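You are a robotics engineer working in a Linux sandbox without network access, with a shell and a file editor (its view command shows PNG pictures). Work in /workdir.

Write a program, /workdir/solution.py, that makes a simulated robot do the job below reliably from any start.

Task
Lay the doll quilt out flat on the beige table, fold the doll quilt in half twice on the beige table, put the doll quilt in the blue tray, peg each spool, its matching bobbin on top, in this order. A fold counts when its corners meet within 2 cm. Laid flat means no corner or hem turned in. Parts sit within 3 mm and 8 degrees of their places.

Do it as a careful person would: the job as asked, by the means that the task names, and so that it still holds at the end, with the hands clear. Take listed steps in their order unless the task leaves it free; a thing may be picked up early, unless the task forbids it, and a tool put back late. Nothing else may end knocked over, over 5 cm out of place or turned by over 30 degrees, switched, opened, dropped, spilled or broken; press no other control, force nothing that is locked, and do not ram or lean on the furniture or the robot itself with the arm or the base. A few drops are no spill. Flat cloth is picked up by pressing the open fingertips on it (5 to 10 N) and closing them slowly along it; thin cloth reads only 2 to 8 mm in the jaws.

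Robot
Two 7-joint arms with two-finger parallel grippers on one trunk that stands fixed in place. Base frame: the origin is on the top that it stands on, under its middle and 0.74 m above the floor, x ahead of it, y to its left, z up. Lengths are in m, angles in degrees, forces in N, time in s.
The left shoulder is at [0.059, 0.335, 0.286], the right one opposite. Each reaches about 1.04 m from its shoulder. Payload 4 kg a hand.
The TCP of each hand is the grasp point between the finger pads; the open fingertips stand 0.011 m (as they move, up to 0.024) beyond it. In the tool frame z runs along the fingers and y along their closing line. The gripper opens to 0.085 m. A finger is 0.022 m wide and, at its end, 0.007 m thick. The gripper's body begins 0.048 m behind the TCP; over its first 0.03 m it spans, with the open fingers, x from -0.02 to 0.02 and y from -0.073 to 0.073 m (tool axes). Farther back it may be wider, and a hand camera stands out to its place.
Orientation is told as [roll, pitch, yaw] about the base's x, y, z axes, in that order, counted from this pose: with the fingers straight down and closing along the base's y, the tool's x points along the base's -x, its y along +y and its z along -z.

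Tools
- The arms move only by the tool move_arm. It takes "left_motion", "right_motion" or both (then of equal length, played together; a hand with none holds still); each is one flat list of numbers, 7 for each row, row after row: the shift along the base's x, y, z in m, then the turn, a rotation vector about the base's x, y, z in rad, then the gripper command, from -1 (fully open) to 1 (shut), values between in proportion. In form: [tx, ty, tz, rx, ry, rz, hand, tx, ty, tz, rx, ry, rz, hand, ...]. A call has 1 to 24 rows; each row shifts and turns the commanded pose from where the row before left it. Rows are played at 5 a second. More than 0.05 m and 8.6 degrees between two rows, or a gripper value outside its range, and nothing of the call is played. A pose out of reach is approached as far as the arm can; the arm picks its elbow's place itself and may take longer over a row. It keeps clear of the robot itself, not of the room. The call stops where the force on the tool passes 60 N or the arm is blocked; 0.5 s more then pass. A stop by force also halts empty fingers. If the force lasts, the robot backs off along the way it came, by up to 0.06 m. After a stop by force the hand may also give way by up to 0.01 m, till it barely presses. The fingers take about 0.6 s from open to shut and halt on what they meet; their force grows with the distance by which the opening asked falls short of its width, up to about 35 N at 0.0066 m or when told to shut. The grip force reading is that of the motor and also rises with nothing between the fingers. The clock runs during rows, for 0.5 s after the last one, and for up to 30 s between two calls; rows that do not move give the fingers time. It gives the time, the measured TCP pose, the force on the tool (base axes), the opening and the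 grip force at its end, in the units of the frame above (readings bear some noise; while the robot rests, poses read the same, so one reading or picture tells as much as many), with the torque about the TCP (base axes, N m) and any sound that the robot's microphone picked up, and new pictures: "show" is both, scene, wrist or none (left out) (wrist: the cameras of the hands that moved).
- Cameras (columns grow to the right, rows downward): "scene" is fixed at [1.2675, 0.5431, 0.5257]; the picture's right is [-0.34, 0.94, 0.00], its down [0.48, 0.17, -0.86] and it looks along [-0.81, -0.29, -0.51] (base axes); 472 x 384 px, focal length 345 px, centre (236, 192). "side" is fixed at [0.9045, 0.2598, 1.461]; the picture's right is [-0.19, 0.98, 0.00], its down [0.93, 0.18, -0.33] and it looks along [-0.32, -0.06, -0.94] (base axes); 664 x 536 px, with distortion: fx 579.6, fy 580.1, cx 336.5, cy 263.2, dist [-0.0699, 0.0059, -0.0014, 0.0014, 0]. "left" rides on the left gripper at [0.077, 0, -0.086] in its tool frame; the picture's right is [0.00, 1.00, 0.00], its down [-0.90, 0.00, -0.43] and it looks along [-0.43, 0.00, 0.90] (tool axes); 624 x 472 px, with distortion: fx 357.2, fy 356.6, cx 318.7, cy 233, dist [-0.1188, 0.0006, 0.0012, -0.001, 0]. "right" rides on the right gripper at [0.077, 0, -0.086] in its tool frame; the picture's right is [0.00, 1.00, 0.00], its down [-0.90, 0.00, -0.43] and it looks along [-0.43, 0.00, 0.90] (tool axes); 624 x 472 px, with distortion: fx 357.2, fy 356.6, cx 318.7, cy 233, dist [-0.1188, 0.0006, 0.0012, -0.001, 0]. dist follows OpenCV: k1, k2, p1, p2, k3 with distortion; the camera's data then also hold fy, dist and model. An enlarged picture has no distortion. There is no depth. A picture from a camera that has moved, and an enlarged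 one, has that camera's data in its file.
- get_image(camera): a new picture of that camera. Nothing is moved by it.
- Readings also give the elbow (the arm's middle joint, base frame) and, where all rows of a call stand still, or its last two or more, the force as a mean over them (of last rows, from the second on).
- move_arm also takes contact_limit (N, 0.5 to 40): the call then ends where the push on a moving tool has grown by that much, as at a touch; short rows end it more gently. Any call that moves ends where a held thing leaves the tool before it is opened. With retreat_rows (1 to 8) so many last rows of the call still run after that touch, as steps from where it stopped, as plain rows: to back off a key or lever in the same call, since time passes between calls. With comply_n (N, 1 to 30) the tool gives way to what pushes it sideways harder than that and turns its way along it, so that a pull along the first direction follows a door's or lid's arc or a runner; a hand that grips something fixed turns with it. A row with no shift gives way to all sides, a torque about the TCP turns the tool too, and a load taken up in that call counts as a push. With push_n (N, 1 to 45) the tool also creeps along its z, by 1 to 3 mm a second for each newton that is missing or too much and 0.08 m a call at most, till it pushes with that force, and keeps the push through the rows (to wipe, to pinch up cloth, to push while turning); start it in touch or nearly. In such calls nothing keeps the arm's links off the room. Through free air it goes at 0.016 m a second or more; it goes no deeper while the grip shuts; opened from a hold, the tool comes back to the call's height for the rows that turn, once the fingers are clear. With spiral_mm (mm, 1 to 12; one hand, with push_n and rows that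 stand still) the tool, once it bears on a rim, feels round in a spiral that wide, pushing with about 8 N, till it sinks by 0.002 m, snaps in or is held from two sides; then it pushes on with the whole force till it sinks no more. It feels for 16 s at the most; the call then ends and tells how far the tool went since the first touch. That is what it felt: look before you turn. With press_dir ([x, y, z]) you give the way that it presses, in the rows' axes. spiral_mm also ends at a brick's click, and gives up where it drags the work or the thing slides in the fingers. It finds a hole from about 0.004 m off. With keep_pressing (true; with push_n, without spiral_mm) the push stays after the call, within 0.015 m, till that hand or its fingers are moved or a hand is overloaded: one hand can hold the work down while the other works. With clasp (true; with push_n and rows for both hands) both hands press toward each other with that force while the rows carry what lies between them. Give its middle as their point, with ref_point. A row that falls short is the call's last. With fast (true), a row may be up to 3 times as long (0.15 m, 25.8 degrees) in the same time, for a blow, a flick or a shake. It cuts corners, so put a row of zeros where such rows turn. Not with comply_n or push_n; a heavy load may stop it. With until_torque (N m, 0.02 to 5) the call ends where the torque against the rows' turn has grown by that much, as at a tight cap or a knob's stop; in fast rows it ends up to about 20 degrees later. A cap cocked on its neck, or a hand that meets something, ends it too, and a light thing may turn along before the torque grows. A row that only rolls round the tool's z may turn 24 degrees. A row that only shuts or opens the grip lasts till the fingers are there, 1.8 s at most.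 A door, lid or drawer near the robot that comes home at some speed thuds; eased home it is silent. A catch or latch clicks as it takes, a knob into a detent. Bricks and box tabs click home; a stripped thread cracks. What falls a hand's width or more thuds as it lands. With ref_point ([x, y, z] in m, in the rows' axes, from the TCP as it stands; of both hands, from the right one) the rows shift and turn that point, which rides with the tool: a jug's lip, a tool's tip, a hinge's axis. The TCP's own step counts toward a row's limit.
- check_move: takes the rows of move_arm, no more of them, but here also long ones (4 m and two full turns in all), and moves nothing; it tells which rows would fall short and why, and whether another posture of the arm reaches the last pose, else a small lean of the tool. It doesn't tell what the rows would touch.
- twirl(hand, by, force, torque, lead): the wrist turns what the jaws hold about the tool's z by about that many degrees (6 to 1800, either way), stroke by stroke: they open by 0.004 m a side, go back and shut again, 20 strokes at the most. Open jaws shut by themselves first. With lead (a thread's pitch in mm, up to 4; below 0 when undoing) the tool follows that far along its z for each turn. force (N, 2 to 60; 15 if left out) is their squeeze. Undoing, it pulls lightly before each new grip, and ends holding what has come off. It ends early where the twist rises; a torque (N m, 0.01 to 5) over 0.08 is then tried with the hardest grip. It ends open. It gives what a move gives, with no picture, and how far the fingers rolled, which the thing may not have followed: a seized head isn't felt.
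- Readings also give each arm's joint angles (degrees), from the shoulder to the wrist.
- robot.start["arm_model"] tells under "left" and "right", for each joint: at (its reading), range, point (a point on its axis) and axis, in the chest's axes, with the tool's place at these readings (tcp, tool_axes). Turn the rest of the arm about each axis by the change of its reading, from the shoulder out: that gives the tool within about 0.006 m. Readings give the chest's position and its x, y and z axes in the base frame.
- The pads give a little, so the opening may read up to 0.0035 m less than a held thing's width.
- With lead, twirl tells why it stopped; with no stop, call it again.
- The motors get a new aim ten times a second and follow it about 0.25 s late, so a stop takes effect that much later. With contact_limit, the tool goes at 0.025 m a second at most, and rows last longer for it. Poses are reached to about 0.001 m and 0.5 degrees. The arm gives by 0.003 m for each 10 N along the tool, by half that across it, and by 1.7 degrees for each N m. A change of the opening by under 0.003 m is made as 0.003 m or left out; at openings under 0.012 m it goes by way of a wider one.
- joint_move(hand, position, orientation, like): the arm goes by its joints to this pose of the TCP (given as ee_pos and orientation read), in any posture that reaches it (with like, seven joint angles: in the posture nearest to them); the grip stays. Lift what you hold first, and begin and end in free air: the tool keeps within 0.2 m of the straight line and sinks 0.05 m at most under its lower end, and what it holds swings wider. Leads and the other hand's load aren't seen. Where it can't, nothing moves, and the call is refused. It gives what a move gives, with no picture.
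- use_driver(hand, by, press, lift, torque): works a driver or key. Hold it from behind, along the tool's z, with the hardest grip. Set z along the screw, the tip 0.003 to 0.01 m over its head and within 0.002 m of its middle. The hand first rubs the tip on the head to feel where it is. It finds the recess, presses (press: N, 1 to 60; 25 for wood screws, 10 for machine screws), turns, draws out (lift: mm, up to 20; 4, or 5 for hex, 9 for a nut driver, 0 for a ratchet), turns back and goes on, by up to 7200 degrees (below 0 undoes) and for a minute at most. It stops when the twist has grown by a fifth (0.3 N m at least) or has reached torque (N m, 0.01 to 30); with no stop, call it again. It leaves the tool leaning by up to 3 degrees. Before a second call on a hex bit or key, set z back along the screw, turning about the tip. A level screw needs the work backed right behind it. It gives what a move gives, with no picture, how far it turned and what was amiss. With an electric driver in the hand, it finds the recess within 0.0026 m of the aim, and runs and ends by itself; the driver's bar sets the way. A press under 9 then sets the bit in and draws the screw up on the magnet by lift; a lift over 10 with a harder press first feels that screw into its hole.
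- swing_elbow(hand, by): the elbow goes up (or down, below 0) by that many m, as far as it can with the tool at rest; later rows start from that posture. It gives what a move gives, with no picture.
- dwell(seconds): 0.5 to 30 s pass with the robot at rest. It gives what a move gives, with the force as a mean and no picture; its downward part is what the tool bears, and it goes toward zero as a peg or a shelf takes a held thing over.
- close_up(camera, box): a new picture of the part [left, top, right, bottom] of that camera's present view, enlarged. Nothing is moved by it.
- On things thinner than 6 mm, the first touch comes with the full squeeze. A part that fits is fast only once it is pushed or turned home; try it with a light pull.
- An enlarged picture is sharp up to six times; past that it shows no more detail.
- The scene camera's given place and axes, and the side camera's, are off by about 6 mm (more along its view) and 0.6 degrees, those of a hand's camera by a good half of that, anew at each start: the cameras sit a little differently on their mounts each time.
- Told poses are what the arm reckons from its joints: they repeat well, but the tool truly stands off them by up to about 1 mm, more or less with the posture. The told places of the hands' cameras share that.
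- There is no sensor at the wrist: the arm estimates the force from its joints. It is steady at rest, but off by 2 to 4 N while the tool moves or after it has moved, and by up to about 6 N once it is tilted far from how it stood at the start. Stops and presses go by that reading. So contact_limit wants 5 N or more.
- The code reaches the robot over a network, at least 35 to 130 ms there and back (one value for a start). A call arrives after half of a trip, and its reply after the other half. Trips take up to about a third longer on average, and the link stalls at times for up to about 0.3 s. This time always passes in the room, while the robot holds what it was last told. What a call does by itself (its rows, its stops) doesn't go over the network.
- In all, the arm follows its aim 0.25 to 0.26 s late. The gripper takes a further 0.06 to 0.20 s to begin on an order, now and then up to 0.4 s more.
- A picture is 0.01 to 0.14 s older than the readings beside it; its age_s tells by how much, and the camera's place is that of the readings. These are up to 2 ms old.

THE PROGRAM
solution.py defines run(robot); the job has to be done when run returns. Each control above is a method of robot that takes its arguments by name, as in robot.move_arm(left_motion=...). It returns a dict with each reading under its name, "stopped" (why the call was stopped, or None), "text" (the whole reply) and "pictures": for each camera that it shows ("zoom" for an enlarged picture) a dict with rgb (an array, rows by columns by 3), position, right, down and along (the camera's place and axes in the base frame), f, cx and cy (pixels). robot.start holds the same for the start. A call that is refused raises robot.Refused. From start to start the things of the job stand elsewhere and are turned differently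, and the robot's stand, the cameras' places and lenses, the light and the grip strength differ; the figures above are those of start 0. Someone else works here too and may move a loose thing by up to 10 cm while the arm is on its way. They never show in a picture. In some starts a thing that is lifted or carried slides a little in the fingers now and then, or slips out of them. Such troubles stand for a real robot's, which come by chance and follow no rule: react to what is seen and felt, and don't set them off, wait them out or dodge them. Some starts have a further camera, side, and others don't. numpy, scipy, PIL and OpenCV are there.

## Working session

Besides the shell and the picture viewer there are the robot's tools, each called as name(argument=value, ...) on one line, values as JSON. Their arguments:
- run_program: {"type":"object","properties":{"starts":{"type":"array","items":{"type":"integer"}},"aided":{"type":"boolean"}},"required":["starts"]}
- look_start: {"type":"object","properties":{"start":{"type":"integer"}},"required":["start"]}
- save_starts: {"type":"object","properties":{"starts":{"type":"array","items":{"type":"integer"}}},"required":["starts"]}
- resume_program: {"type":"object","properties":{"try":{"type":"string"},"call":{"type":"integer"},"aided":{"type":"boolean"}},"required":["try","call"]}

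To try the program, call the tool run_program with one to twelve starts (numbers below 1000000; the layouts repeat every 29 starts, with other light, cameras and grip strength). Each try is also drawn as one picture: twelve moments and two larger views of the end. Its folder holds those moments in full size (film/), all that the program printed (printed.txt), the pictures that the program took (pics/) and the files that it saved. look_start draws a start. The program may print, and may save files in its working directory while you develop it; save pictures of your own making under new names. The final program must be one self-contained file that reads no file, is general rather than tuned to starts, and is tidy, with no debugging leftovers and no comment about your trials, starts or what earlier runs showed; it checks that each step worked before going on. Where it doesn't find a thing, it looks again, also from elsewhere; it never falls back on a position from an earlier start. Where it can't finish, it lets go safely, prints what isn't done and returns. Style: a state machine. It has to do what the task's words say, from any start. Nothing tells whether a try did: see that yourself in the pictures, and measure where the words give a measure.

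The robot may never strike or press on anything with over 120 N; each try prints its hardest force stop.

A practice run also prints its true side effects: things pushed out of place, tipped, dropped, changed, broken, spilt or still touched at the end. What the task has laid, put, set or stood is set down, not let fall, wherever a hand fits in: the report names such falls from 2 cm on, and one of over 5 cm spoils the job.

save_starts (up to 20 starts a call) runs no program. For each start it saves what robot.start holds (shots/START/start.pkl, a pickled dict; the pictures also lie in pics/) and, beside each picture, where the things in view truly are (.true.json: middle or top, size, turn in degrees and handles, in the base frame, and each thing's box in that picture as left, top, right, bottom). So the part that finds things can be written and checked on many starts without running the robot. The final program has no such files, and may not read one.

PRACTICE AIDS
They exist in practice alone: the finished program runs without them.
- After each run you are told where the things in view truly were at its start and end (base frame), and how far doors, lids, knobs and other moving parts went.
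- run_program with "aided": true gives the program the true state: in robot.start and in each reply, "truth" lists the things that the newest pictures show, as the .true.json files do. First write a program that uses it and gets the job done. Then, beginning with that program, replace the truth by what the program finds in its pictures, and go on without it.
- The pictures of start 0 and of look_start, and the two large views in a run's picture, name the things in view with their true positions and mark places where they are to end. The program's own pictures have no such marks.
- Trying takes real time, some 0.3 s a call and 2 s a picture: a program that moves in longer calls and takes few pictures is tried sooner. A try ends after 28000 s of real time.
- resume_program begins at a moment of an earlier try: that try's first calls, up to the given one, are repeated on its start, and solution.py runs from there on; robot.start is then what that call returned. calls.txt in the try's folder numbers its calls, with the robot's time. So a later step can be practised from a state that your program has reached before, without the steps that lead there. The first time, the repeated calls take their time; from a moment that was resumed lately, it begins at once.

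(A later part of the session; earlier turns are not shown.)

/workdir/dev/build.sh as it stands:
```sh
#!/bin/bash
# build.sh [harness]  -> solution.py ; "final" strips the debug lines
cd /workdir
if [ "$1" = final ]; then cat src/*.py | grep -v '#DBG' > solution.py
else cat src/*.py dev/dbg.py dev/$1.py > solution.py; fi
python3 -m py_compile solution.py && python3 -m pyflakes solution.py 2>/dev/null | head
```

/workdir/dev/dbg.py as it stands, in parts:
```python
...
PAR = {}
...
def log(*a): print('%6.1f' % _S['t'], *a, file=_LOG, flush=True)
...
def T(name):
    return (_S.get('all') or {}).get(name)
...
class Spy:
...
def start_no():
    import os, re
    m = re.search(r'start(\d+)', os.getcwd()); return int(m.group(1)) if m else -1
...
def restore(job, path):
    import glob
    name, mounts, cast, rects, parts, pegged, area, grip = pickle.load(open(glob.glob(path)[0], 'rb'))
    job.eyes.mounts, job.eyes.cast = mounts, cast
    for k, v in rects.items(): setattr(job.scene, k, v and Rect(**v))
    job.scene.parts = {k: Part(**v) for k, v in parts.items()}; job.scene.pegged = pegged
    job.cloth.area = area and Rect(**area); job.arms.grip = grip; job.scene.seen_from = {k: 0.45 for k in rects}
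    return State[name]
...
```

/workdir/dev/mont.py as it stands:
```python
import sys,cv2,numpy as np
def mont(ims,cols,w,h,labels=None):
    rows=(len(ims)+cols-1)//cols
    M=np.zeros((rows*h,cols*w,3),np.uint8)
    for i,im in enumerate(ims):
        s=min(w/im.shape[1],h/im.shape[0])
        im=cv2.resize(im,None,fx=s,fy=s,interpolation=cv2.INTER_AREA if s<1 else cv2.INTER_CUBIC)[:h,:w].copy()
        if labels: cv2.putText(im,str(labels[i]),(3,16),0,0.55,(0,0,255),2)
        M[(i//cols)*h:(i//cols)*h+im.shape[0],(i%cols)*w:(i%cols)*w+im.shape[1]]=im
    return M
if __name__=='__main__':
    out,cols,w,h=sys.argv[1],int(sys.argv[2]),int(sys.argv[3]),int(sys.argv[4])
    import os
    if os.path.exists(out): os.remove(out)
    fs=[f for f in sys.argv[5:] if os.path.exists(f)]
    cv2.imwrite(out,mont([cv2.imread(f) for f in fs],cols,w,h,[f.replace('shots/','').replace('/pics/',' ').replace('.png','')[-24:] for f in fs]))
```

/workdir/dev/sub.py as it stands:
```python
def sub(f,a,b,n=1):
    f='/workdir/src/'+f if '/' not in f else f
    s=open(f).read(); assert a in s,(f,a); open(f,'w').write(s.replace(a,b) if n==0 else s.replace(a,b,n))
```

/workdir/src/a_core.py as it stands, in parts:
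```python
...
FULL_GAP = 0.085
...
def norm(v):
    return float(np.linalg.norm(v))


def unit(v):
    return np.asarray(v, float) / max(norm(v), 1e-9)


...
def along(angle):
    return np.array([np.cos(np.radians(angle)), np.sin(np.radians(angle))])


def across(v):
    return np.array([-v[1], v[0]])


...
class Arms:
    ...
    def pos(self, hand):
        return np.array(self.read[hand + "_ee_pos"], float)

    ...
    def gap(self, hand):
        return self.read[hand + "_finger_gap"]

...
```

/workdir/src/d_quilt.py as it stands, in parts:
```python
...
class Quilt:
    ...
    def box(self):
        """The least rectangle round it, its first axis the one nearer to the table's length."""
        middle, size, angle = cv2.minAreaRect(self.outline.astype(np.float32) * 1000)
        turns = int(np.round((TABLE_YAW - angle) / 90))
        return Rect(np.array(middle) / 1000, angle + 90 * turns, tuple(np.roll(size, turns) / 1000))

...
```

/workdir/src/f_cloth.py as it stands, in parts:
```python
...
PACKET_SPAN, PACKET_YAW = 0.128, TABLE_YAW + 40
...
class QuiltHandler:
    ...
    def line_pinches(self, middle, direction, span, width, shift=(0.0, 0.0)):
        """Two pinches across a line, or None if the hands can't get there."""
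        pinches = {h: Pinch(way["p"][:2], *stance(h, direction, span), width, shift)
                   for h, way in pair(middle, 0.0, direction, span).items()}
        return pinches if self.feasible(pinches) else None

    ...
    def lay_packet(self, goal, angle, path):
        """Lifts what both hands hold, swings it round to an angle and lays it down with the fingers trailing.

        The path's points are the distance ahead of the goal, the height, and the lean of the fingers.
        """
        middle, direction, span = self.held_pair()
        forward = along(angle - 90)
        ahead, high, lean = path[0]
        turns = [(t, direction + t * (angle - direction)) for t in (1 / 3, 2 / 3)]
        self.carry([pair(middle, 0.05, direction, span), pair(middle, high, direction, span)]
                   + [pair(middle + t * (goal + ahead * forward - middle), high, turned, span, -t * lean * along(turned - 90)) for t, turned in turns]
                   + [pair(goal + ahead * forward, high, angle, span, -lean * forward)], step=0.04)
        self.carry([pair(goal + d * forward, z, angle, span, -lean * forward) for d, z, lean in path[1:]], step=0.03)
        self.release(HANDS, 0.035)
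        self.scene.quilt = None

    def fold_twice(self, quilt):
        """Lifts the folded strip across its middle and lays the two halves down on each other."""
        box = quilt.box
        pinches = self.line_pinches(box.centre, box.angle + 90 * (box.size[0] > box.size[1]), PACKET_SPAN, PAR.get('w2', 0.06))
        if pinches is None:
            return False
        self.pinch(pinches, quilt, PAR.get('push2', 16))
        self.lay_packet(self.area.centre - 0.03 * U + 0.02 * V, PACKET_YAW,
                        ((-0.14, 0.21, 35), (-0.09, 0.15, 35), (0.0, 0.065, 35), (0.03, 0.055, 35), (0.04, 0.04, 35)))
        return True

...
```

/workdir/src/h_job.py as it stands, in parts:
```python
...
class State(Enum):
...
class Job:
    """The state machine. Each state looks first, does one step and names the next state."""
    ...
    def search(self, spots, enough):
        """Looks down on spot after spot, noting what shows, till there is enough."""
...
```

```bash
cd /workdir; cat dev/e11.py dev/e12.py; grep -n "def " dev/lib1.py dev/lib0.py; grep -A6 "== FOLD_TWICE" runs/02[78]*/log.txt | grep -c .; grep -h -A12 "== FOLD_TWICE" runs/02[78]*/log.txt | grep "closed\|touch" | cut -c1-200
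```

```text
U,V=dirn(45),dirn(135); M=np.array([0.44,0.18])
def view(b,tag,M=M):
    b.mv('left',dict(p=[0.48,0.5,0.25],yaw=-135))
    look(b,'right',M,-135,tag,0.4); b.rep('view '+tag,[])
    C,c=b.Q(); return C[:,:2],c[:2]
def letgo(b,hs,T=None,gap=0.05):
    k=lambda h: dict(tilt=T[h]) if T else {}
    b.move({h:[dict(gap=gap,**k(h)),k(h),k(h),dict(p=at(b.pos(h)[:2],0.11),**k(h))] for h in hs}); b.rep('released',hs)
def duo(b,G,Y,T,w):
    b.move({h:[dict(p=at(G[h]+T[h]*-0.01,0.2),yaw=Y[h],tilt=T[h],gap=w),dict(p=at(G[h],0.1),tilt=T[h]),dict(p=at(G[h],0.036),tilt=T[h])] for h in HS})
    b.move({h:[dict(p=at(G[h],0.005),tilt=T[h])] for h in G},step=0.005,contact_limit=6); b.rep('touch')
    b.raw({h:[[0,0,0,0,0,0,x] for x in np.linspace(b.grip[h],1,5)[1:]]+[[0,0,0,0,0,0,1]] for h in G},push_n=7); b.rep('closed')

def uv(b,tag):
    C,c=b.Q(); D=(C-C[2])*1000
    log(tag,'rel c2 (u,v,z):',[(int(d[:2]@U),int(d[:2]@V),int(d[2])) for d in D])

def run(robot):
    b=Bot2(robot)
    C,c=b.Q(); C=C[:,:2]; c=c[:2]
    A=(C[0]+C[3])/2; B=(C[1]+C[2])/2; e=unit(A-B); n=np.array([-e[1],e[0]]); n*=np.sign(n@(c-A))
    m=(A+B)/2; G={'right':m+n*0.016,'left':m+n*0.146}
    Y={'left':ang(n),'right':ang(n)}
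    T={'left':-n*8,'right':n*10}
    b.move({h:[dict(p=at(G[h]+T[h]*-0.01,0.15),yaw=Y[h],tilt=T[h],gap=0.08)] for h in HS})
    duo(b,G,Y,T,0.08); uv(b,'closed')
    def P(v,z,lean=0): return tuple(dict(p=at(G[h]+e*v-n*0.02,z),tilt=T[h]-e*lean) for h in HS)
    pair(b,[P(0,0.05),P(0,0.22),P(-0.15,0.22),P(-0.15,0.19)],0.04); uv(b,'hang'); b.pic('right',tag='1')
    pair(b,[P(-0.09,0.145),P(0.01,0.05),P(0.05,0.04)],0.03); uv(b,'+u lean 0'); b.pic('right',tag='2')
    pair(b,[P(0.05,0.22),P(0.10,0.22),P(0.10,0.20)],0.04)
    pair(b,[P(0.05,0.145),P(-0.05,0.05),P(-0.08,0.04)],0.03); uv(b,'-u lean 0'); b.pic('right',tag='3')
    pair(b,[P(-0.08,0.04,-25)],0.03); uv(b,'-u then lean 25')
    pair(b,[P(-0.05,0.22,-25),P(0.14,0.22,-35),P(0.14,0.20,-35)],0.04); uv(b,'hang 45'); b.pic('right',tag='4')
    pair(b,[P(0.09,0.145,-35),P(-0.01,0.055,-35),P(-0.04,0.045,-35)],0.03); uv(b,'-u lean 45'); b.pic('right',tag='5'); b.rep('x')
    letgo(b,HS,{h:T[h]+e*35 for h in HS},0.03); uv(b,'released')
    b.move({'left':[dict(p=[0.45,0.42,0.2])],'right':[dict(p=[0.5,0.0,0.2])]})
    C,c=view(b,'6')
U,V=dirn(45),dirn(135); M=np.array([0.44,0.18])
def view(b,tag,M=M):
    b.mv('left',dict(p=[0.48,0.5,0.25],yaw=-135))
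    look(b,'right',M,-135,tag,0.4); b.rep('view '+tag,[])
    C,c=b.Q(); return C[:,:2],c[:2]
def letgo(b,hs,T=None,gap=0.05):
    k=lambda h: dict(tilt=T[h]) if T else {}
    b.move({h:[dict(gap=gap,**k(h)),k(h),k(h),dict(p=at(b.pos(h)[:2],0.11),**k(h))] for h in hs}); b.rep('released',hs)
def duo(b,G,Y,T,w):
    b.move({h:[dict(p=at(G[h]+T[h]*-0.01,0.2),yaw=Y[h],tilt=T[h],gap=w),dict(p=at(G[h],0.1),tilt=T[h]),dict(p=at(G[h],0.036),tilt=T[h])] for h in HS})
    b.move({h:[dict(p=at(G[h],0.005),tilt=T[h])] for h in G},step=0.005,contact_limit=6); b.rep('touch')
    b.raw({h:[[0,0,0,0,0,0,x] for x in np.linspace(b.grip[h],1,5)[1:]]+[[0,0,0,0,0,0,1]] for h in G},push_n=7); b.rep('closed')

def uv(b,tag):
    C,c=b.Q(); D=(C-C[2])*1000
    log(tag,'rel c2 (u,v,z):',[(int(d[:2]@U),int(d[:2]@V),int(d[2])) for d in D])

def run(robot):
    b=Bot2(robot)
    C,c=b.Q(); C=C[:,:2]; c=c[:2]
    A=(C[0]+C[3])/2; B=(C[1]+C[2])/2; e=unit(A-B); n=np.array([-e[1],e[0]]); n*=np.sign(n@(c-A))
    m=(A+B)/2; G={'right':m+n*0.018,'left':m+n*0.146}
    Y={'left':ang(n)+180,'right':ang(n)+180}
    T={'left':-n*8,'right':n*10}
    b.move({h:[dict(p=at(G[h]+T[h]*-0.01,0.15),yaw=Y[h],tilt=T[h],gap=0.06)] for h in HS})
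    duo(b,G,Y,T,0.06); uv(b,'closed')
    m=(G['left']+G['right'])/2; a0=ang(n)
    def P(c,z,a=45,lean=0):
        n=dirn(a); f=dirn(a-90)
        return dict(p=at(c+n*0.064,z),yaw=a+180,tilt=-n*8-f*lean),dict(p=at(c-n*0.064,z),yaw=a+180,tilt=n*10-f*lean)
    pair(b,[P(m,0.05,a0),P(m,0.22,a0),P(M+V*0.03,0.22,105),P(M+V*0.09,0.22,75),P(M+V*0.14,0.22,45)],0.04); uv(b,'hang'); b.rep('hang')
    pair(b,[P(M+V*0.14,0.19,45,35),P(M+V*0.09,0.15,45,35),P(M+V*0.0,0.065,45,35),P(M-V*0.03,0.055,45,35)],0.03); uv(b,'drag'); b.pic('right',tag='1'); b.rep('x')
    pair(b,[P(M-V*0.04,0.04,45,35)],0.03); uv(b,'low')
    T={h:P(M,0,45,35)[i]['tilt'] for i,h in enumerate(HS)}
    b.move({h:[dict(gap=0.03,tilt=T[h]),dict(tilt=T[h]),dict(tilt=T[h]),dict(p=at(b.pos(h)[:2]-V*0.05,0.07),tilt=T[h]),dict(p=at(b.pos(h)[:2]-V*0.06,0.15),tilt=T[h])] for h in HS}); uv(b,'released')
    b.move({'left':[dict(p=[0.55,0.35,0.2])],'right':[dict(p=[0.4,0.0,0.2])]})
    C,c=view(b,'2')
    b.mv('right',dict(p=[0.5,-0.3,0.25]))
    k=C.mean(0); d=unit(c-k); g=k+d*0.06
    pinch2(b,{'left':g},{'left':easy_yaw('left',g,ang(d)-90)},{'left':d*0.0},w=0.08); uv(b,'pinched'); b.pic('left',tag='3')
    t=np.array([0.269,-0.157]); y=b.state('left')[3]
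    o=min((dirn(a) for a in(0,90,180,270)),key=lambda o:o@d); y2=y+wrap(ang(o)-ang(-d)); log('turn',y,y2)
    b.mv('left',dict(p=at(g,0.05)),dict(p=at(g+d*0.05,0.26)),dict(p=at(t-o*0.10,0.26),yaw=y2),dict(p=at(t-o*0.10,0.20)),dict(p=at(t-o*0.05,0.14)),dict(p=at(t+o*0.04,0.07)),dict(p=at(t+o*0.025,0.042)),step=0.03); b.rep('in',['left']); uv(b,'in')
    b.pic('left',tag='4')
    spread(b,['left'],{'left':o},w=0.07); uv(b,'tray')
    look(b,'left',t,150,'5',0.2); b.rep('end')
dev/lib1.py:2:def unit(v): v=np.asarray(v,float); return v/max(np.linalg.norm(v),1e-9)
dev/lib1.py:3:def ang(v): return float(np.degrees(np.arctan2(v[1],v[0])))
dev/lib1.py:4:def dirn(a): return np.array([np.cos(np.radians(a)),np.sin(np.radians(a))])
dev/lib1.py:5:def wrap(a): return (a+180)%360-180
dev/lib1.py:6:def at(p,z): return np.array([p[0],p[1],z])
dev/lib1.py:7:def az(h,p): return ang(np.asarray(p)[:2]-SHOULDER[h][:2])
dev/lib1.py:8:def needed_lean(h,p):
dev/lib1.py:17:def pose_rot(yaw,tilt):
dev/lib1.py:21:    def state(s,h):
dev/lib1.py:27:    def move(s,ways,step=0.045,**k):
dev/lib1.py:45:    def mv(s,h,*ws,**k): return s.move({h:list(ws)},**k)
dev/lib1.py:46:    def Q(s):
dev/lib1.py:51:def easy_yaw(h,p,yaw):
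dev/lib1.py:54:def pinch(b,h,g,yaw,w=0.06,n=5,shift=(0,0),f=7):
dev/lib1.py:58:def look(b,h,c,yaw,tag,z=0.3):
dev/lib1.py:61:def pair(b,W,step=0.035,**k):
dev/lib1.py:63:def release(b,hs,gap=0.06,z=0.12):
dev/lib1.py:66:def spread(b,hs,out,w=0.06,f=5,n=4,extra=0.0):
dev/lib1.py:70:def pinch2(b,G,Y,shift,w=0.05,n=4,f=7):
dev/lib0.py:4:def orient(yaw,lean=0.,roll=0.):
dev/lib0.py:7:def gcmd(w): return float(np.clip(1-2*w/0.085,-1,1))
dev/lib0.py:10:def log(*a): print(*a,file=LOG,flush=True)
dev/lib0.py:12:    def __init__(s,robot):
dev/lib0.py:14:    def pos(s,h): return np.array(s.last[h+'_ee_pos'])
dev/lib0.py:15:    def rot(s,h): return Rot.from_euler('xyz',s.last[h+'_orientation'],degrees=True).as_matrix()@DOWN
dev/lib0.py:16:    def rep(s,tag,hs=('left','right')):
dev/lib0.py:22:    def raw(s,rows,**k):
dev/lib0.py:29:    def path(s,ways,step=0.04,**k):
dev/lib0.py:44:    def go(s,h,p=None,R=None,g=None,step=0.04,**k): return s.path({h:[(p,R,g)]},step,**k)
dev/lib0.py:45:    def yaw(s,h):
dev/lib0.py:47:    def fly(s,h,p,yaw,lean=0,g=None):
dev/lib0.py:57:    def pic(s,cam,box=None,tag=None):
dev/lib0.py:63:def truth(r,name):
dev/lib0.py:69:def start_id(robot): return IDS.get(tuple(robot.start['left_ee_pos']),-1)
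52
 274.7    touch gaps [0.0504, 0.05] Fz [2.0, 4.1] Q [(588, -245, 1), (585, -250, 1), (253, -252, 1), (253, -243, 1)] open 0.51 top 0.017 pair 8 all 335
 276.9    closed gaps [0.0032, 0.0023] Fz [9.7, 7.9] Q [(591, -214, 1), (586, -211, 2), (255, -205, 1), (256, -212, 0)] open 0.43 top 0.019 pair 7 all 337
 218.0    touch gaps [0.0503, 0.0503] Fz [-1.2, 3.5] Q [(587, -246, 1), (581, -250, 12), (250, -252, 1), (256, -243, 1)] open 0.51 top 0.015 pair 13 all 337
 219.6    closed gaps [0.0027, 0.002] Fz [7.6, 9.3] Q [(586, -200, 0), (584, -214, 10), (252, -206, 1), (256, -208, 0)] open 0.43 top 0.025 pair 17 all 335
 247.7    touch gaps [0.0504, 0.0504] Fz [2.4, 1.3] Q [(585, -245, 1), (578, -248, 3), (248, -244, 2), (252, -245, 1)] open 0.49 top 0.027 pair 9 all 337
 249.9    closed gaps [0.0039, 0.0039] Fz [7.9, 11.0] Q [(586, -206, 1), (579, -209, 2), (247, -202, 1), (254, -200, 0)] open 0.39 top 0.025 pair 8 all 339
 304.1    touch gaps [0.0604, 0.0604] Fz [1.4, 1.8] Q [(247, -250, 1), (576, -252, 1), (582, -240, 1), (250, -241, 1)] open 0.49 top 0.017 pair 14 all 335
 307.2    closed gaps [0.0023, 0.0116] Fz [6.9, 6.6] Q [(277, -249, 1), (553, -255, 1), (563, -239, 1), (276, -243, 1)] open 0.42 top 0.024 pair 18 all 286
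 234.1    touch gaps [0.0604, 0.0604] Fz [1.3, 0.4] Q [(603, -251, 1), (270, -252, 1), (262, -248, 1), (593, -249, 1)] open 0.52 top 0.014 pair 11 all 341
 241.8    closed gaps [0.0056, 0.006] Fz [6.9, 6.4] Q [(573, -255, 1), (299, -251, 1), (291, -250, 1), (575, -244, 1)] open 0.43 top 0.022 pair 11 all 284
 293.2    touch gaps [0.0605, 0.0605] Fz [3.4, 0.6] Q [(252, -249, 1), (587, -250, 1), (589, -251, 4), (252, -252, 4)] open 0.53 top 0.012 pair 4 all 337
 296.5    closed gaps [0.0024, 0.0032] Fz [7.1, 7.2] Q [(274, -245, 1), (570, -242, 1), (558, -254, 2), (274, -245, 4)] open 0.44 top 0.028 pair 17 all 296
```

```bash
cd /workdir; cat >> dev/dbg.py <<'EOF'
def run_no():
    import os, re
    m = re.search(r'(\d+)_start', os.getcwd()); return int(m.group(1)) if m else -1
def snap(tag, half=0.16):
    job = _S['job']; r = job.robot._r; P = _S.get('scenecam') or _S.setdefault('scenecam', r.get_image(camera='scene')['pictures']['scene'])
    c = (job.arms.pos('left') + job.arms.pos('right')) / 2; c[2] = max(c[2] / 2, 0.02)
    d = c - np.array(P['position']); z = d @ P['along']; x, y = P['cx'] + P['f'] * (d @ P['right']) / z, P['cy'] + P['f'] * (d @ P['down']) / z; w = P['f'] * half / z
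    im = r.close_up(camera='scene', box=[int(x - w), int(y - w * 0.8), int(x + w), int(y + w * 0.8)])['pictures']['zoom']['rgb']
    _S['snaps'] = _S.get('snaps', 0) + 1; cv2.imwrite('s%02d_%s.jpg' % (_S['snaps'], tag), im[..., ::-1])
def rel(tag):
    a = _S['job'].arms; C = np.array(T('doll quilt')['own_corners']); L, R = a.pos('left'), a.pos('right')
    s = unit((L - R)[:2]); f = -across(s); m = (L + R) / 2
    D = np.linalg.norm(C[:, None] - C[None], axis=-1).max()
    log('REL %-8s' % tag, [(int((c - m)[:2] @ f * 1000), int((c - m)[:2] @ s * 1000), int(c[2] * 1000)) for c in C], 'all %.0f' % (D * 1000), 'top %.0f' % (T('doll quilt')['top_z'] * 1000), 'gaps', a.gap('left'), a.gap('right'))
EOF
cat > dev/x4.py <<'EOF'

CFG = {31: dict(w2=0.08, push2=16), 32: dict(w2=0.06, push2=22), 33: dict(w2=0.08, push2=9), 34: dict(w2=0.085, push2=22)}
def mark(tag, arms):
    rel(tag)
    if tag != 'touch': snap(tag, 0.13)
def run(robot):
    job = _S['job'] = Job(Spy(robot)); s = start_no()
    st = restore(job, '/workdir/runs/028_start%d/state_%03d.pkl' % (s, {18: 138, 11: 105}[s]))
    PAR.update(tol=0.03, stop=lambda st: st in (State.STOW, State.FLATTEN), **CFG[run_no()]); log('CFG', CFG[run_no()])
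    try: job.run(st)
    except StopIteration: pass
    except Exception: log(traceback.format_exc())
EOF
dev/build.sh x4
```

```text
(no output)
```

resume_program(try="028_start18", call=138, aided=true)

```text
start 18: the program ran to its end; ended at 314 s after 18 calls; force stops 0; side effects: none; picture: runs/031_start18/film.png
truly, at the start (base frame, m): doll quilt middle [0.553, 0.446, 0.021], its own corners [[0.593, 0.469, 0.001], [0.584, 0.377, 0.001], [0.448, 0.509, 0.003], [0.599, 0.592, 0.002]], 29% lying open; beige table top [0.172, 0.082, 0.0], turned 45.0 degrees; basket top [0.236, -0.192, 0.004], turned 39.0 degrees; peg stand middle [0.682, 0.361, 0.042], turned 35.0 degrees; teal quilting spool middle [0.782, 0.363, 0.013], turned -161.0 degrees; teal bobbin middle [0.755, 0.162, 0.014], turned -110.0 degrees; orange quilting spool middle [0.782, 0.283, 0.03], turned 40.0 degrees; orange bobbin middle [0.784, 0.215, 0.014], turned 40.0 degrees; blue tray middle [0.236, -0.192, 0.02], turned 39.0 degrees
truly, at the end (base frame, m): doll quilt middle [0.363, 0.162, 0.003], its own corners [[0.266, 0.108, 0.002], [0.268, 0.095, 0.01], [0.293, 0.077, 0.001], [0.279, 0.102, 0.006]], 28% lying open; beige table top [0.172, 0.082, 0.0], turned 45.0 degrees; basket top [0.236, -0.192, 0.004], turned 39.0 degrees; peg stand middle [0.682, 0.361, 0.042], turned 35.0 degrees; teal quilting spool middle [0.782, 0.363, 0.013], turned -161.0 degrees; teal bobbin middle [0.755, 0.162, 0.014], turned -110.0 degrees; orange quilting spool middle [0.782, 0.283, 0.03], turned 40.0 degrees; orange bobbin middle [0.784, 0.215, 0.014], turned 40.0 degrees; blue tray middle [0.236, -0.192, 0.02], turned 39.0 degrees; peg stand parts board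 middle [0.784, 0.249, 0.004], turned 40.0 degrees
```

resume_program(try="028_start18", call=138, aided=true)

```text
start 18: the program ran to its end; ended at 313 s after 18 calls; force stops 0; side effects: none; picture: runs/032_start18/film.png
truly, at the start (base frame, m): doll quilt middle [0.553, 0.446, 0.021], its own corners [[0.593, 0.469, 0.001], [0.584, 0.377, 0.001], [0.448, 0.509, 0.003], [0.599, 0.592, 0.002]], 29% lying open; beige table top [0.172, 0.082, 0.0], turned 45.0 degrees; basket top [0.236, -0.192, 0.004], turned 39.0 degrees; peg stand middle [0.682, 0.361, 0.042], turned 35.0 degrees; teal quilting spool middle [0.782, 0.363, 0.013], turned -161.0 degrees; teal bobbin middle [0.755, 0.162, 0.014], turned -110.0 degrees; orange quilting spool middle [0.782, 0.283, 0.03], turned 40.0 degrees; orange bobbin middle [0.784, 0.215, 0.014], turned 40.0 degrees; blue tray middle [0.236, -0.192, 0.02], turned 39.0 degrees
truly, at the end (base frame, m): doll quilt middle [0.357, 0.166, 0.01], its own corners [[0.265, 0.106, 0.001], [0.28, 0.121, 0.001], [0.3, 0.102, 0.007], [0.266, 0.104, 0.003]], 25% lying open; beige table top [0.172, 0.082, 0.0], turned 45.0 degrees; basket top [0.236, -0.192, 0.004], turned 39.0 degrees; peg stand middle [0.682, 0.361, 0.042], turned 35.0 degrees; teal quilting spool middle [0.782, 0.363, 0.013], turned -161.0 degrees; teal bobbin middle [0.755, 0.162, 0.014], turned -110.0 degrees; orange quilting spool middle [0.782, 0.283, 0.03], turned 40.0 degrees; orange bobbin middle [0.784, 0.215, 0.014], turned 40.0 degrees; blue tray middle [0.236, -0.192, 0.02], turned 39.0 degrees; peg stand parts board middle [0.784, 0.249, 0.004], turned 40.0 degrees
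```

resume_program(try="028_start18", call=138, aided=true)

```text
start 18: the program ran to its end; ended at 315 s after 18 calls; force stops 0; side effects: none; picture: runs/033_start18/film.png
truly, at the start (base frame, m): doll quilt middle [0.553, 0.446, 0.021], its own corners [[0.593, 0.469, 0.001], [0.584, 0.377, 0.001], [0.448, 0.509, 0.003], [0.599, 0.592, 0.002]], 29% lying open; beige table top [0.172, 0.082, 0.0], turned 45.0 degrees; basket top [0.236, -0.192, 0.004], turned 39.0 degrees; peg stand middle [0.682, 0.361, 0.042], turned 35.0 degrees; teal quilting spool middle [0.782, 0.363, 0.013], turned -161.0 degrees; teal bobbin middle [0.755, 0.162, 0.014], turned -110.0 degrees; orange quilting spool middle [0.782, 0.283, 0.03], turned 40.0 degrees; orange bobbin middle [0.784, 0.215, 0.014], turned 40.0 degrees; blue tray middle [0.236, -0.192, 0.02], turned 39.0 degrees
truly, at the end (base frame, m): doll quilt middle [0.365, 0.164, 0.01], its own corners [[0.272, 0.107, 0.009], [0.271, 0.1, 0.006], [0.296, 0.092, 0.001], [0.28, 0.094, 0.007]], 25% lying open; beige table top [0.172, 0.082, 0.0], turned 45.0 degrees; basket top [0.236, -0.192, 0.004], turned 39.0 degrees; peg stand middle [0.682, 0.361, 0.042], turned 35.0 degrees; teal quilting spool middle [0.782, 0.363, 0.013], turned -161.0 degrees; teal bobbin middle [0.755, 0.162, 0.014], turned -110.0 degrees; orange quilting spool middle [0.782, 0.283, 0.03], turned 40.0 degrees; orange bobbin middle [0.784, 0.215, 0.014], turned 40.0 degrees; blue tray middle [0.236, -0.192, 0.02], turned 39.0 degrees; peg stand parts board middle [0.784, 0.249, 0.004], turned 40.0 degrees
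```

resume_program(try="028_start18", call=138, aided=true)

```text
start 18: the program ran to its end; ended at 323 s after 18 calls; force stops 0; side effects: none; picture: runs/034_start18/film.png
truly, at the start (base frame, m): doll quilt middle [0.553, 0.446, 0.021], its own corners [[0.593, 0.469, 0.001], [0.584, 0.377, 0.001], [0.448, 0.509, 0.003], [0.599, 0.592, 0.002]], 29% lying open; beige table top [0.172, 0.082, 0.0], turned 45.0 degrees; basket top [0.236, -0.192, 0.004], turned 39.0 degrees; peg stand middle [0.682, 0.361, 0.042], turned 35.0 degrees; teal quilting spool middle [0.782, 0.363, 0.013], turned -161.0 degrees; teal bobbin middle [0.755, 0.162, 0.014], turned -110.0 degrees; orange quilting spool middle [0.782, 0.283, 0.03], turned 40.0 degrees; orange bobbin middle [0.784, 0.215, 0.014], turned 40.0 degrees; blue tray middle [0.236, -0.192, 0.02], turned 39.0 degrees
truly, at the end (base frame, m): doll quilt middle [0.368, 0.161, 0.007], its own corners [[0.28, 0.09, 0.001], [0.279, 0.099, 0.001], [0.292, 0.093, 0.001], [0.28, 0.089, 0.002]], 25% lying open; beige table top [0.172, 0.082, 0.0], turned 45.0 degrees; basket top [0.236, -0.192, 0.004], turned 39.0 degrees; peg stand middle [0.682, 0.361, 0.042], turned 35.0 degrees; teal quilting spool middle [0.782, 0.363, 0.013], turned -161.0 degrees; teal bobbin middle [0.755, 0.162, 0.014], turned -110.0 degrees; orange quilting spool middle [0.782, 0.283, 0.03], turned 40.0 degrees; orange bobbin middle [0.784, 0.215, 0.014], turned 40.0 degrees; blue tray middle [0.236, -0.192, 0.02], turned 39.0 degrees; peg stand parts board middle [0.784, 0.249, 0.004], turned 40.0 degrees
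```

```bash
cd /workdir; grep -h "CFG\|REL\|Trace\|MISHAP\|Error" runs/03[1-4]_*/log.txt | cut -c1-200; python3 dev/mont.py /tmp/m.png 4 400 320 runs/03[1-4]_*/s0*.jpg
```

```text
 282.5 CFG {'w2': 0.08, 'push2': 16}
 294.6 REL touch    [(-168, -77, 1), (166, -80, 1), (168, -81, 4), (-169, -79, 4)] all 337 top 11 gaps 0.0805 0.0805
 302.4 REL closed   [(-131, -81, 1), (139, -64, 1), (129, -73, 3), (-130, -82, 4)] all 271 top 33 gaps 0.0109 0.0032
 306.8 REL carried  [(-32, -58, 32), (-21, -77, 24), (-10, -85, 40), (-32, -65, 48)] all 36 top 201 gaps 0.0024 0.0032
 309.6 REL carried  [(-161, -64, 2), (-157, -77, 10), (-131, -93, 1), (-147, -69, 6)] all 41 top 45 gaps 0.0024 0.0032
 313.6 REL released [(-161, -64, 2), (-158, -77, 10), (-131, -93, 1), (-147, -69, 6)] all 41 top 27 gaps 0.0353 0.0353
 282.5 CFG {'w2': 0.06, 'push2': 22}
 294.1 REL touch    [(-168, -77, 1), (166, -80, 1), (168, -81, 4), (-168, -80, 4)] all 337 top 12 gaps 0.0605 0.0605
 301.7 REL closed   [(-139, -78, 1), (138, -82, 1), (133, -87, 4), (-138, -80, 4)] all 277 top 30 gaps 0.0053 0.0032
 306.1 REL carried  [(-32, -65, 24), (-21, -64, 20), (-13, -86, 36), (-32, -64, 30)] all 30 top 196 gaps 0.0018 0.0032
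 308.9 REL carried  [(-162, -65, 1), (-149, -49, 1), (-127, -66, 7), (-161, -67, 6)] all 36 top 39 gaps 0.0018 0.0032
 313.0 REL released [(-162, -66, 1), (-148, -49, 1), (-126, -67, 7), (-160, -68, 3)] all 36 top 39 gaps 0.0347 0.0353
 282.5 CFG {'w2': 0.08, 'push2': 9}
 295.3 REL touch    [(-169, -77, 1), (164, -81, 1), (167, -81, 4), (-169, -80, 4)] all 337 top 10 gaps 0.0805 0.0805
 303.2 REL closed   [(-133, -78, 1), (132, -80, 1), (126, -85, 4), (-133, -78, 4)] all 267 top 34 gaps 0.0028 0.0028
 307.0 REL carried  [(-28, -57, 38), (-12, -70, 36), (-1, -74, 48), (-30, -72, 55)] all 34 top 207 gaps 0.0028 0.0028
 309.8 REL carried  [(-154, -66, 8), (-154, -73, 6), (-129, -79, 1), (-145, -78, 7)] all 29 top 44 gaps 0.0028 0.0028
 314.6 REL released [(-155, -64, 9), (-155, -71, 6), (-130, -77, 1), (-146, -77, 7)] all 29 top 33 gaps 0.0347 0.0347
 282.5 CFG {'w2': 0.085, 'push2': 22}
 295.1 REL touch    [(-169, -78, 1), (165, -81, 1), (167, -81, 4), (-169, -81, 4)] all 337 top 10 gaps 0.0851 0.0851
 311.8 REL closed   [(-130, -75, 1), (130, -73, 1), (132, -73, 4), (-130, -76, 4)] all 264 top 35 gaps 0.0032 0.0035
 315.7 REL carried  [(-43, -75, 45), (-32, -72, 39), (-18, -71, 37), (-45, -77, 48)] all 29 top 207 gaps 0.0028 0.0032
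 318.5 REL carried  [(-145, -82, 1), (-147, -72, 1), (-132, -77, 1), (-145, -82, 2)] all 15 top 47 gaps 0.0028 0.0032
 322.5 REL released [(-145, -81, 1), (-147, -72, 1), (-133, -77, 1), (-145, -82, 2)] all 14 top 30 gaps 0.0347 0.0353
```

View /tmp/m.png

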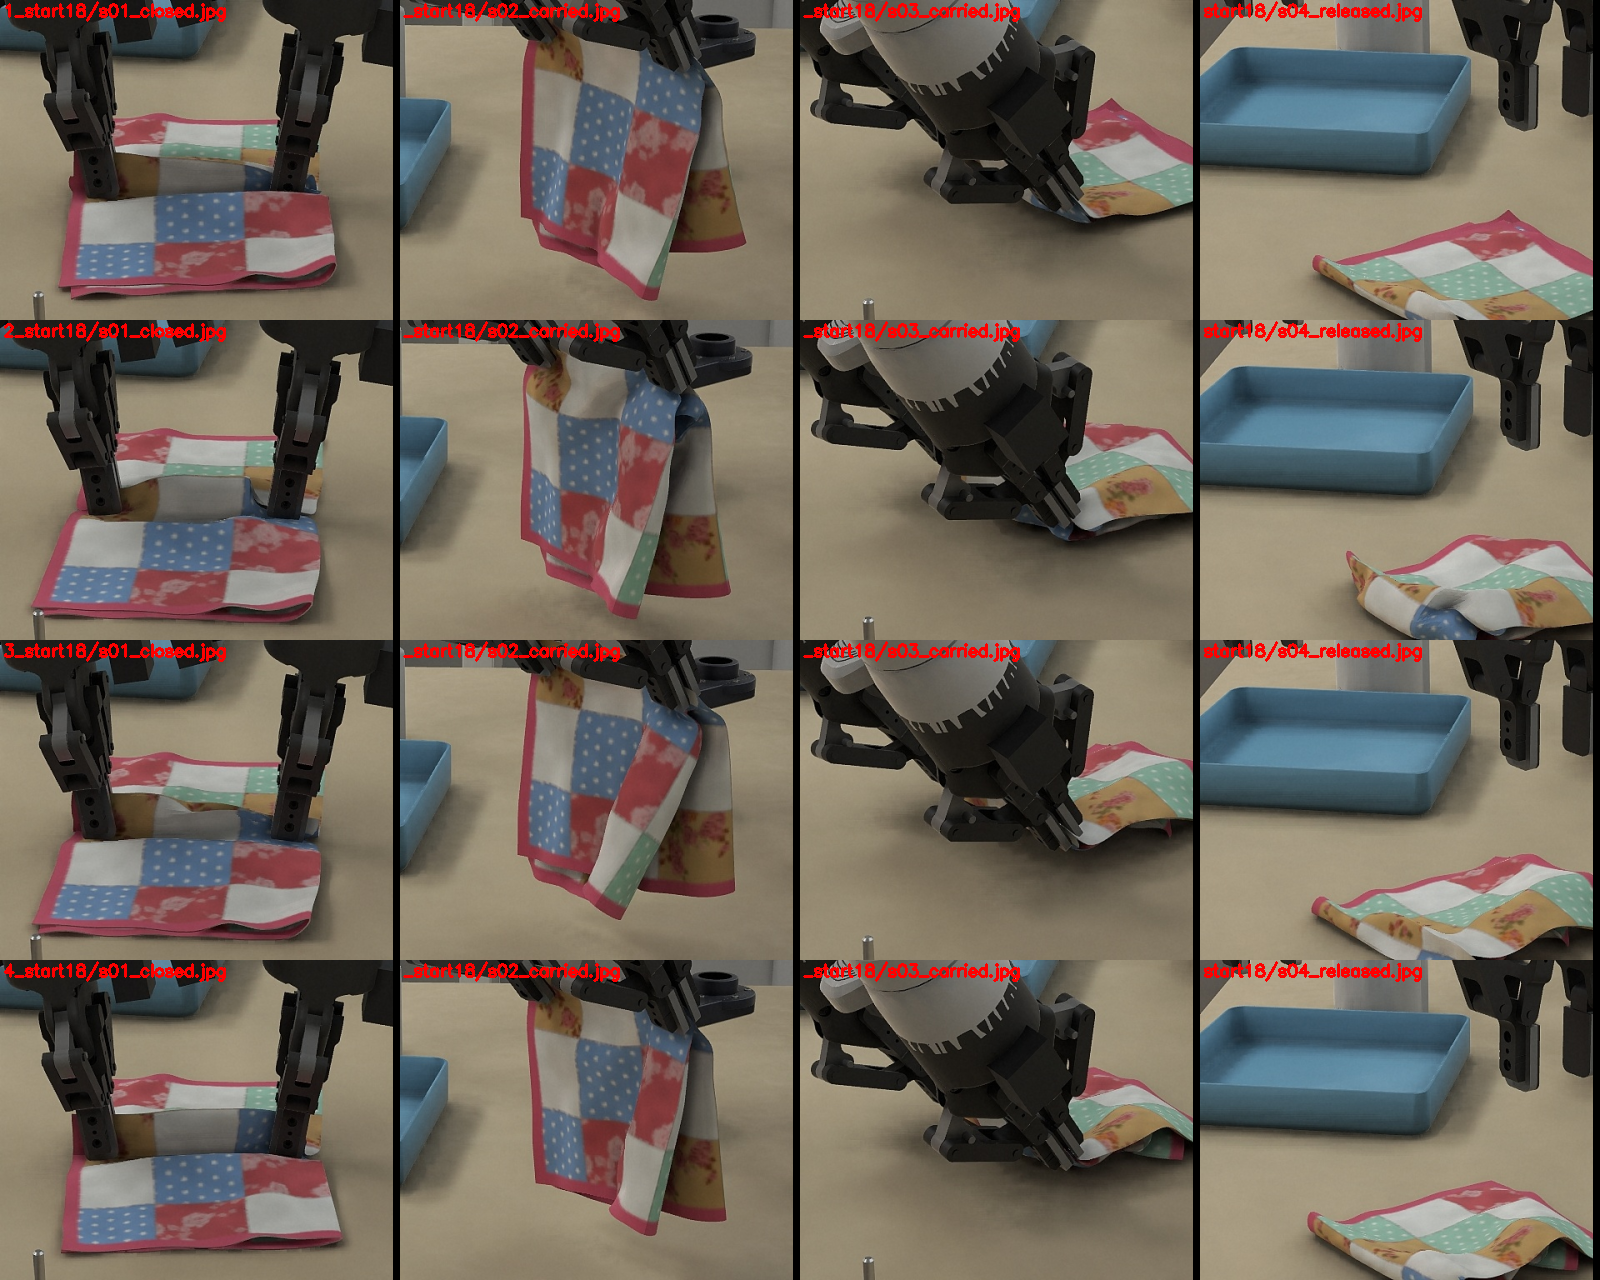

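```bash
cd /workdir; cat > /tmp/ed.py <<'EOF'
exec(open('dev/sub.py').read())
f='src/f_cloth.py'
sub(f,"""        pinches = self.line_pinches(box.centre, box.angle + 90 * (box.size[0] > box.size[1]), PACKET_SPAN, PAR.get('w2', 0.06))
""","""        direction = box.angle + 90 * (box.size[0] > box.size[1])
        middle = box.centre + PAR.get('o2', 0.0) * along(direction + 90) - PAR.get('l2', 0.0) * along(direction)
        pinches = self.line_pinches(middle, direction, PACKET_SPAN, PAR.get('w2', FULL_GAP))
""")
sub(f,"PAR.get('push2', 16)","PAR.get('push2', 22)")
sub(f,"""        forward = along(angle - 90)
        ahead, high""","""        span += PAR.get('st', 0.0)
        forward = along(angle - 90)
        ahead, high""")
EOF
python3 /tmp/ed.py
cat > dev/x4.py <<'EOF'

CFG = {35: dict(o2=0.003), 36: dict(o2=0.003, l2=0.005), 37: dict(o2=0.003, push2=30), 38: dict(o2=0.003, l2=0.002, st=0.005)}
def mark(tag, arms):
    rel(tag)
    if tag == 'closed' or tag == 'carried' and arms.pos('left')[2] > 0.1: snap(tag, 0.13)
def run(robot):
    job = _S['job'] = Job(Spy(robot)); s = start_no()
    st = restore(job, '/workdir/runs/028_start%d/state_%03d.pkl' % (s, {18: 138, 11: 105}[s]))
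    PAR.update(tol=0.03, stop=lambda st: st in (State.PEG, State.FLATTEN), **CFG[run_no()]); log('CFG', CFG[run_no()])
    try: job.run(st)
    except StopIteration: pass
    except Exception: log(traceback.format_exc())
EOF
dev/build.sh x4
```

```text
(no output)
```

resume_program(try="028_start18", call=138, aided=true)

```text
start 18: the program ran to its end; ended at 327 s after 18 calls; force stops 0; side effects: none; picture: runs/035_start18/film.png
truly, at the start (base frame, m): doll quilt middle [0.553, 0.446, 0.021], its own corners [[0.593, 0.469, 0.001], [0.584, 0.377, 0.001], [0.448, 0.509, 0.003], [0.599, 0.592, 0.002]], 29% lying open; beige table top [0.172, 0.082, 0.0], turned 45.0 degrees; basket top [0.236, -0.192, 0.004], turned 39.0 degrees; peg stand middle [0.682, 0.361, 0.042], turned 35.0 degrees; teal quilting spool middle [0.782, 0.363, 0.013], turned -161.0 degrees; teal bobbin middle [0.755, 0.162, 0.014], turned -110.0 degrees; orange quilting spool middle [0.782, 0.283, 0.03], turned 40.0 degrees; orange bobbin middle [0.784, 0.215, 0.014], turned 40.0 degrees; blue tray middle [0.236, -0.192, 0.02], turned 39.0 degrees
truly, at the end (base frame, m): doll quilt middle [0.457, 0.139, 0.012], its own corners [[0.387, 0.069, 0.001], [0.535, 0.201, 0.001], [0.438, 0.085, 0.001], [0.47, 0.076, 0.001]], 30% lying open; beige table top [0.172, 0.082, 0.0], turned 45.0 degrees; basket top [0.236, -0.192, 0.004], turned 39.0 degrees; peg stand middle [0.682, 0.361, 0.042], turned 35.0 degrees; teal quilting spool middle [0.782, 0.363, 0.013], turned -161.0 degrees; teal bobbin middle [0.755, 0.162, 0.014], turned -110.0 degrees; orange quilting spool middle [0.782, 0.283, 0.03], turned 40.0 degrees; orange bobbin middle [0.784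, 0.215, 0.014], turned 40.0 degrees
fold the quilt in half again: stopped in row 3 (right hand): the held thing left the tool; the commanded pose is now the measured one
```

resume_program(try="028_start18", call=138, aided=true)

```text
start 18: the program ran to its end; ended at 360 s after 36 calls; force stops 0; side effects: none; picture: runs/036_start18/film.png
truly, at the start (base frame, m): doll quilt middle [0.553, 0.446, 0.021], its own corners [[0.593, 0.469, 0.001], [0.584, 0.377, 0.001], [0.448, 0.509, 0.003], [0.599, 0.592, 0.002]], 29% lying open; beige table top [0.172, 0.082, 0.0], turned 45.0 degrees; basket top [0.236, -0.192, 0.004], turned 39.0 degrees; peg stand middle [0.682, 0.361, 0.042], turned 35.0 degrees; teal quilting spool middle [0.782, 0.363, 0.013], turned -161.0 degrees; teal bobbin middle [0.755, 0.162, 0.014], turned -110.0 degrees; orange quilting spool middle [0.782, 0.283, 0.03], turned 40.0 degrees; orange bobbin middle [0.784, 0.215, 0.014], turned 40.0 degrees; blue tray middle [0.236, -0.192, 0.02], turned 39.0 degrees
truly, at the end (base frame, m): doll quilt middle [0.246, -0.193, 0.012], its own corners [[0.238, -0.299, 0.017], [0.207, -0.279, 0.011], [0.234, -0.301, 0.01], [0.235, -0.294, 0.022]], 24% lying open; beige table top [0.172, 0.082, 0.0], turned 45.0 degrees; basket top [0.236, -0.192, 0.004], turned 39.0 degrees; peg stand middle [0.682, 0.361, 0.042], turned 35.0 degrees; teal quilting spool middle [0.782, 0.363, 0.013], turned -161.0 degrees; teal bobbin middle [0.755, 0.162, 0.014], turned -110.0 degrees; orange quilting spool middle [0.782, 0.283, 0.03], turned 40.0 degrees; orange bobbin middle [0.784, 0.215, 0.014], turned 40.0 degrees; blue tray middle [0.236, -0.192, 0.02], turned 39.0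 degrees
```

resume_program(try="028_start18", call=138, aided=true)

```text
start 18: the program ran to its end; ended at 320 s after 15 calls; force stops 1, the hardest at 60 N; side effects: none; picture: runs/037_start18/film.png
truly, at the start (base frame, m): doll quilt middle [0.553, 0.446, 0.021], its own corners [[0.593, 0.469, 0.001], [0.584, 0.377, 0.001], [0.448, 0.509, 0.003], [0.599, 0.592, 0.002]], 29% lying open; beige table top [0.172, 0.082, 0.0], turned 45.0 degrees; basket top [0.236, -0.192, 0.004], turned 39.0 degrees; peg stand middle [0.682, 0.361, 0.042], turned 35.0 degrees; teal quilting spool middle [0.782, 0.363, 0.013], turned -161.0 degrees; teal bobbin middle [0.755, 0.162, 0.014], turned -110.0 degrees; orange quilting spool middle [0.782, 0.283, 0.03], turned 40.0 degrees; orange bobbin middle [0.784, 0.215, 0.014], turned 40.0 degrees; blue tray middle [0.236, -0.192, 0.02], turned 39.0 degrees
truly, at the end (base frame, m): doll quilt middle [0.424, 0.18, 0.004], its own corners [[0.388, 0.03, 0.001], [0.566, 0.221, 0.001], [0.568, 0.223, 0.004], [0.399, 0.034, 0.003]], 40% lying open; beige table top [0.172, 0.082, 0.0], turned 45.0 degrees; basket top [0.236, -0.192, 0.004], turned 39.0 degrees; peg stand middle [0.682, 0.361, 0.042], turned 35.0 degrees; teal quilting spool middle [0.782, 0.363, 0.013], turned -161.0 degrees; teal bobbin middle [0.755, 0.162, 0.014], turned -110.0 degrees; orange quilting spool middle [0.782, 0.283, 0.03], turned 40.0 degrees; orange bobbin middle [0.784, 0.215, 0.014], turned 40.0 degrees
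fold the quilt in half again: stopped in row 3 (left hand): the force on the tool passed its limit at 60 N (the readings are from after the stop); the commanded pose is now the measured one
```

resume_program(try="028_start18", call=138, aided=true)

```text
start 18: the program ran to its end; ended at 351 s after 36 calls; force stops 0; side effects: none; picture: runs/038_start18/film.png
truly, at the start (base frame, m): doll quilt middle [0.553, 0.446, 0.021], its own corners [[0.593, 0.469, 0.001], [0.584, 0.377, 0.001], [0.448, 0.509, 0.003], [0.599, 0.592, 0.002]], 29% lying open; beige table top [0.172, 0.082, 0.0], turned 45.0 degrees; basket top [0.236, -0.192, 0.004], turned 39.0 degrees; peg stand middle [0.682, 0.361, 0.042], turned 35.0 degrees; teal quilting spool middle [0.782, 0.363, 0.013], turned -161.0 degrees; teal bobbin middle [0.755, 0.162, 0.014], turned -110.0 degrees; orange quilting spool middle [0.782, 0.283, 0.03], turned 40.0 degrees; orange bobbin middle [0.784, 0.215, 0.014], turned 40.0 degrees; blue tray middle [0.236, -0.192, 0.02], turned 39.0 degrees
truly, at the end (base frame, m): doll quilt middle [0.235, -0.191, 0.007], its own corners [[0.213, -0.301, 0.01], [0.219, -0.305, 0.012], [0.231, -0.297, 0.005], [0.207, -0.296, 0.012]], 27% lying open; beige table top [0.172, 0.082, 0.0], turned 45.0 degrees; basket top [0.236, -0.192, 0.004], turned 39.0 degrees; peg stand middle [0.682, 0.361, 0.042], turned 35.0 degrees; teal quilting spool middle [0.782, 0.363, 0.013], turned -161.0 degrees; teal bobbin middle [0.755, 0.162, 0.014], turned -110.0 degrees; orange quilting spool middle [0.782, 0.283, 0.03], turned 40.0 degrees; orange bobbin middle [0.784, 0.215, 0.014], turned 40.0 degrees; blue tray middle [0.236, -0.192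, 0.02], turned 39.0 degrees
```

```bash
cd /workdir; grep -h "CFG\|REL\|Trace\|MISHAP\|Error" runs/03[5-8]_*/log.txt | cut -c1-200; python3 dev/mont.py /tmp/m.png 6 280 240 $(for r in runs/03[5-8]_*; do ls $r/s0*.jpg; ls $r/q*.jpg | tail -2; done)
```

```text
 282.5 CFG {'o2': 0.003}
 294.0 REL touch    [(-166, -78, 1), (168, -80, 1), (171, -80, 4), (-166, -80, 4)] all 337 top 11 gaps 0.0851 0.0851
 310.8 REL closed   [(-131, -70, 1), (126, -78, 1), (128, -76, 5), (-118, -77, 4)] all 260 top 36 gaps 0.0483 0.0483
 312.0 MISHAP stopped in row 3 (right hand): the held thing left the tool; the commanded pose is now the measured one
 318.9 REL released [(-113, 19, 1), (76, 77, 1), (-60, 12, 1), (-35, -8, 1)] all 198 top 46 gaps 0.0399 0.0399
 282.5 CFG {'o2': 0.003, 'l2': 0.005}
 293.8 REL touch    [(-165, -72, 1), (168, -76, 1), (170, -76, 4), (-165, -76, 4)] all 337 top 12 gaps 0.0851 0.0851
 310.5 REL closed   [(-128, -70, 1), (132, -72, 1), (134, -73, 4), (-129, -71, 4)] all 264 top 35 gaps 0.0056 0.0035
 314.2 REL carried  [(-43, -71, 45), (-28, -68, 39), (-15, -66, 36), (-42, -63, 48)] all 29 top 204 gaps 0.0056 0.0032
 317.2 REL carried  [(-138, -85, 4), (-140, -82, 3), (-133, -80, 1), (-143, -80, 5)] all 11 top 48 gaps 0.0056 0.0032
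 321.1 REL released [(-139, -83, 4), (-140, -81, 3), (-132, -80, 1), (-145, -79, 5)] all 13 top 26 gaps 0.0357 0.0353
 340.8 REL touch    [(-147, -84, 4), (-148, -82, 3), (-140, -80, 1), (-152, -79, 5)] all 13 top 25 gaps 0.05 0.0504
 342.9 REL closed   [(-128, -81, 5), (-127, -82, 5), (-119, -82, 1), (-127, -78, 6)] all 11 top 28 gaps 0.0024 0.0032
 348.4 REL carried  [(-39, -80, 76), (-30, -60, 58), (-25, -84, 51), (-37, -66, 81)] all 37 top 224 gaps 0.0024 0.0028
 352.0 REL carried  [(-134, -86, 17), (-147, -51, 11), (-139, -86, 11), (-133, -80, 22)] all 37 top 46 gaps 0.0024 0.0028
 355.6 REL released [(-136, -85, 17), (-147, -50, 11), (-140, -84, 10), (-135, -79, 22)] all 37 top 38 gaps 0.0357 0.0347
 282.5 CFG {'o2': 0.003, 'push2': 30}
 293.7 REL touch    [(-165, -78, 1), (169, -79, 1), (171, -80, 4), (-165, -81, 4)] all 337 top 12 gaps 0.0851 0.0851
 304.3 MISHAP stopped in row 3 (left hand): the force on the tool passed its limit at 60 N (the readings are from after the stop); the commanded pose is now the measured one
 314.0 REL released [(-133, -67, 1), (126, -82, 1), (129, -82, 4), (-123, -73, 3)] all 264 top 27 gaps 0.0399 0.0388
 282.5 CFG {'o2': 0.003, 'l2': 0.002, 'st': 0.005}
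 293.7 REL touch    [(-165, -75, 1), (169, -77, 1), (171, -78, 4), (-165, -80, 4)] all 337 top 12 gaps 0.0851 0.0851
 302.0 REL closed   [(-126, -78, 1), (130, -81, 1), (130, -83, 4), (-125, -79, 3)] all 257 top 40 gaps 0.0035 0.0077
 305.7 REL carried  [(-40, -65, 39), (-30, -66, 38), (-16, -67, 36), (-41, -66, 44)] all 26 top 208 gaps 0.0028 0.0032
 308.5 REL carried  [(-144, -74, 4), (-143, -74, 3), (-131, -78, 1), (-146, -76, 7)] all 16 top 49 gaps 0.0024 0.0032
 312.6 REL released [(-144, -74, 4), (-143, -74, 3), (-131, -78, 1), (-146, -76, 7)] all 16 top 18 gaps 0.0357 0.0353
 332.8 REL touch    [(-152, -82, 4), (-151, -82, 3), (-139, -85, 1), (-154, -84, 7)] all 16 top 17 gaps 0.05 0.0504
 334.4 REL closed   [(-147, -62, 5), (-146, -61, 4), (-135, -67, 1), (-149, -62, 7)] all 16 top 18 gaps 0.0038 0.0035
 339.2 REL carried  [(-51, -67, 59), (-36, -80, 56), (-26, -77, 51), (-49, -57, 62)] all 32 top 220 gaps 0.0035 0.0035
 342.0 REL carried  [(-157, -68, 10), (-155, -76, 11), (-141, -77, 5), (-160, -61, 12)] all 26 top 41 gaps 0.0035 0.0035
 346.2 REL released [(-157, -68, 10), (-155, -75, 12), (-141, -76, 5), (-158, -60, 12)] all 25 top 28 gaps 0.0347 0.0357ls: cannot access 'runs/037_start18/s0*.jpg': No such file or directory
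```

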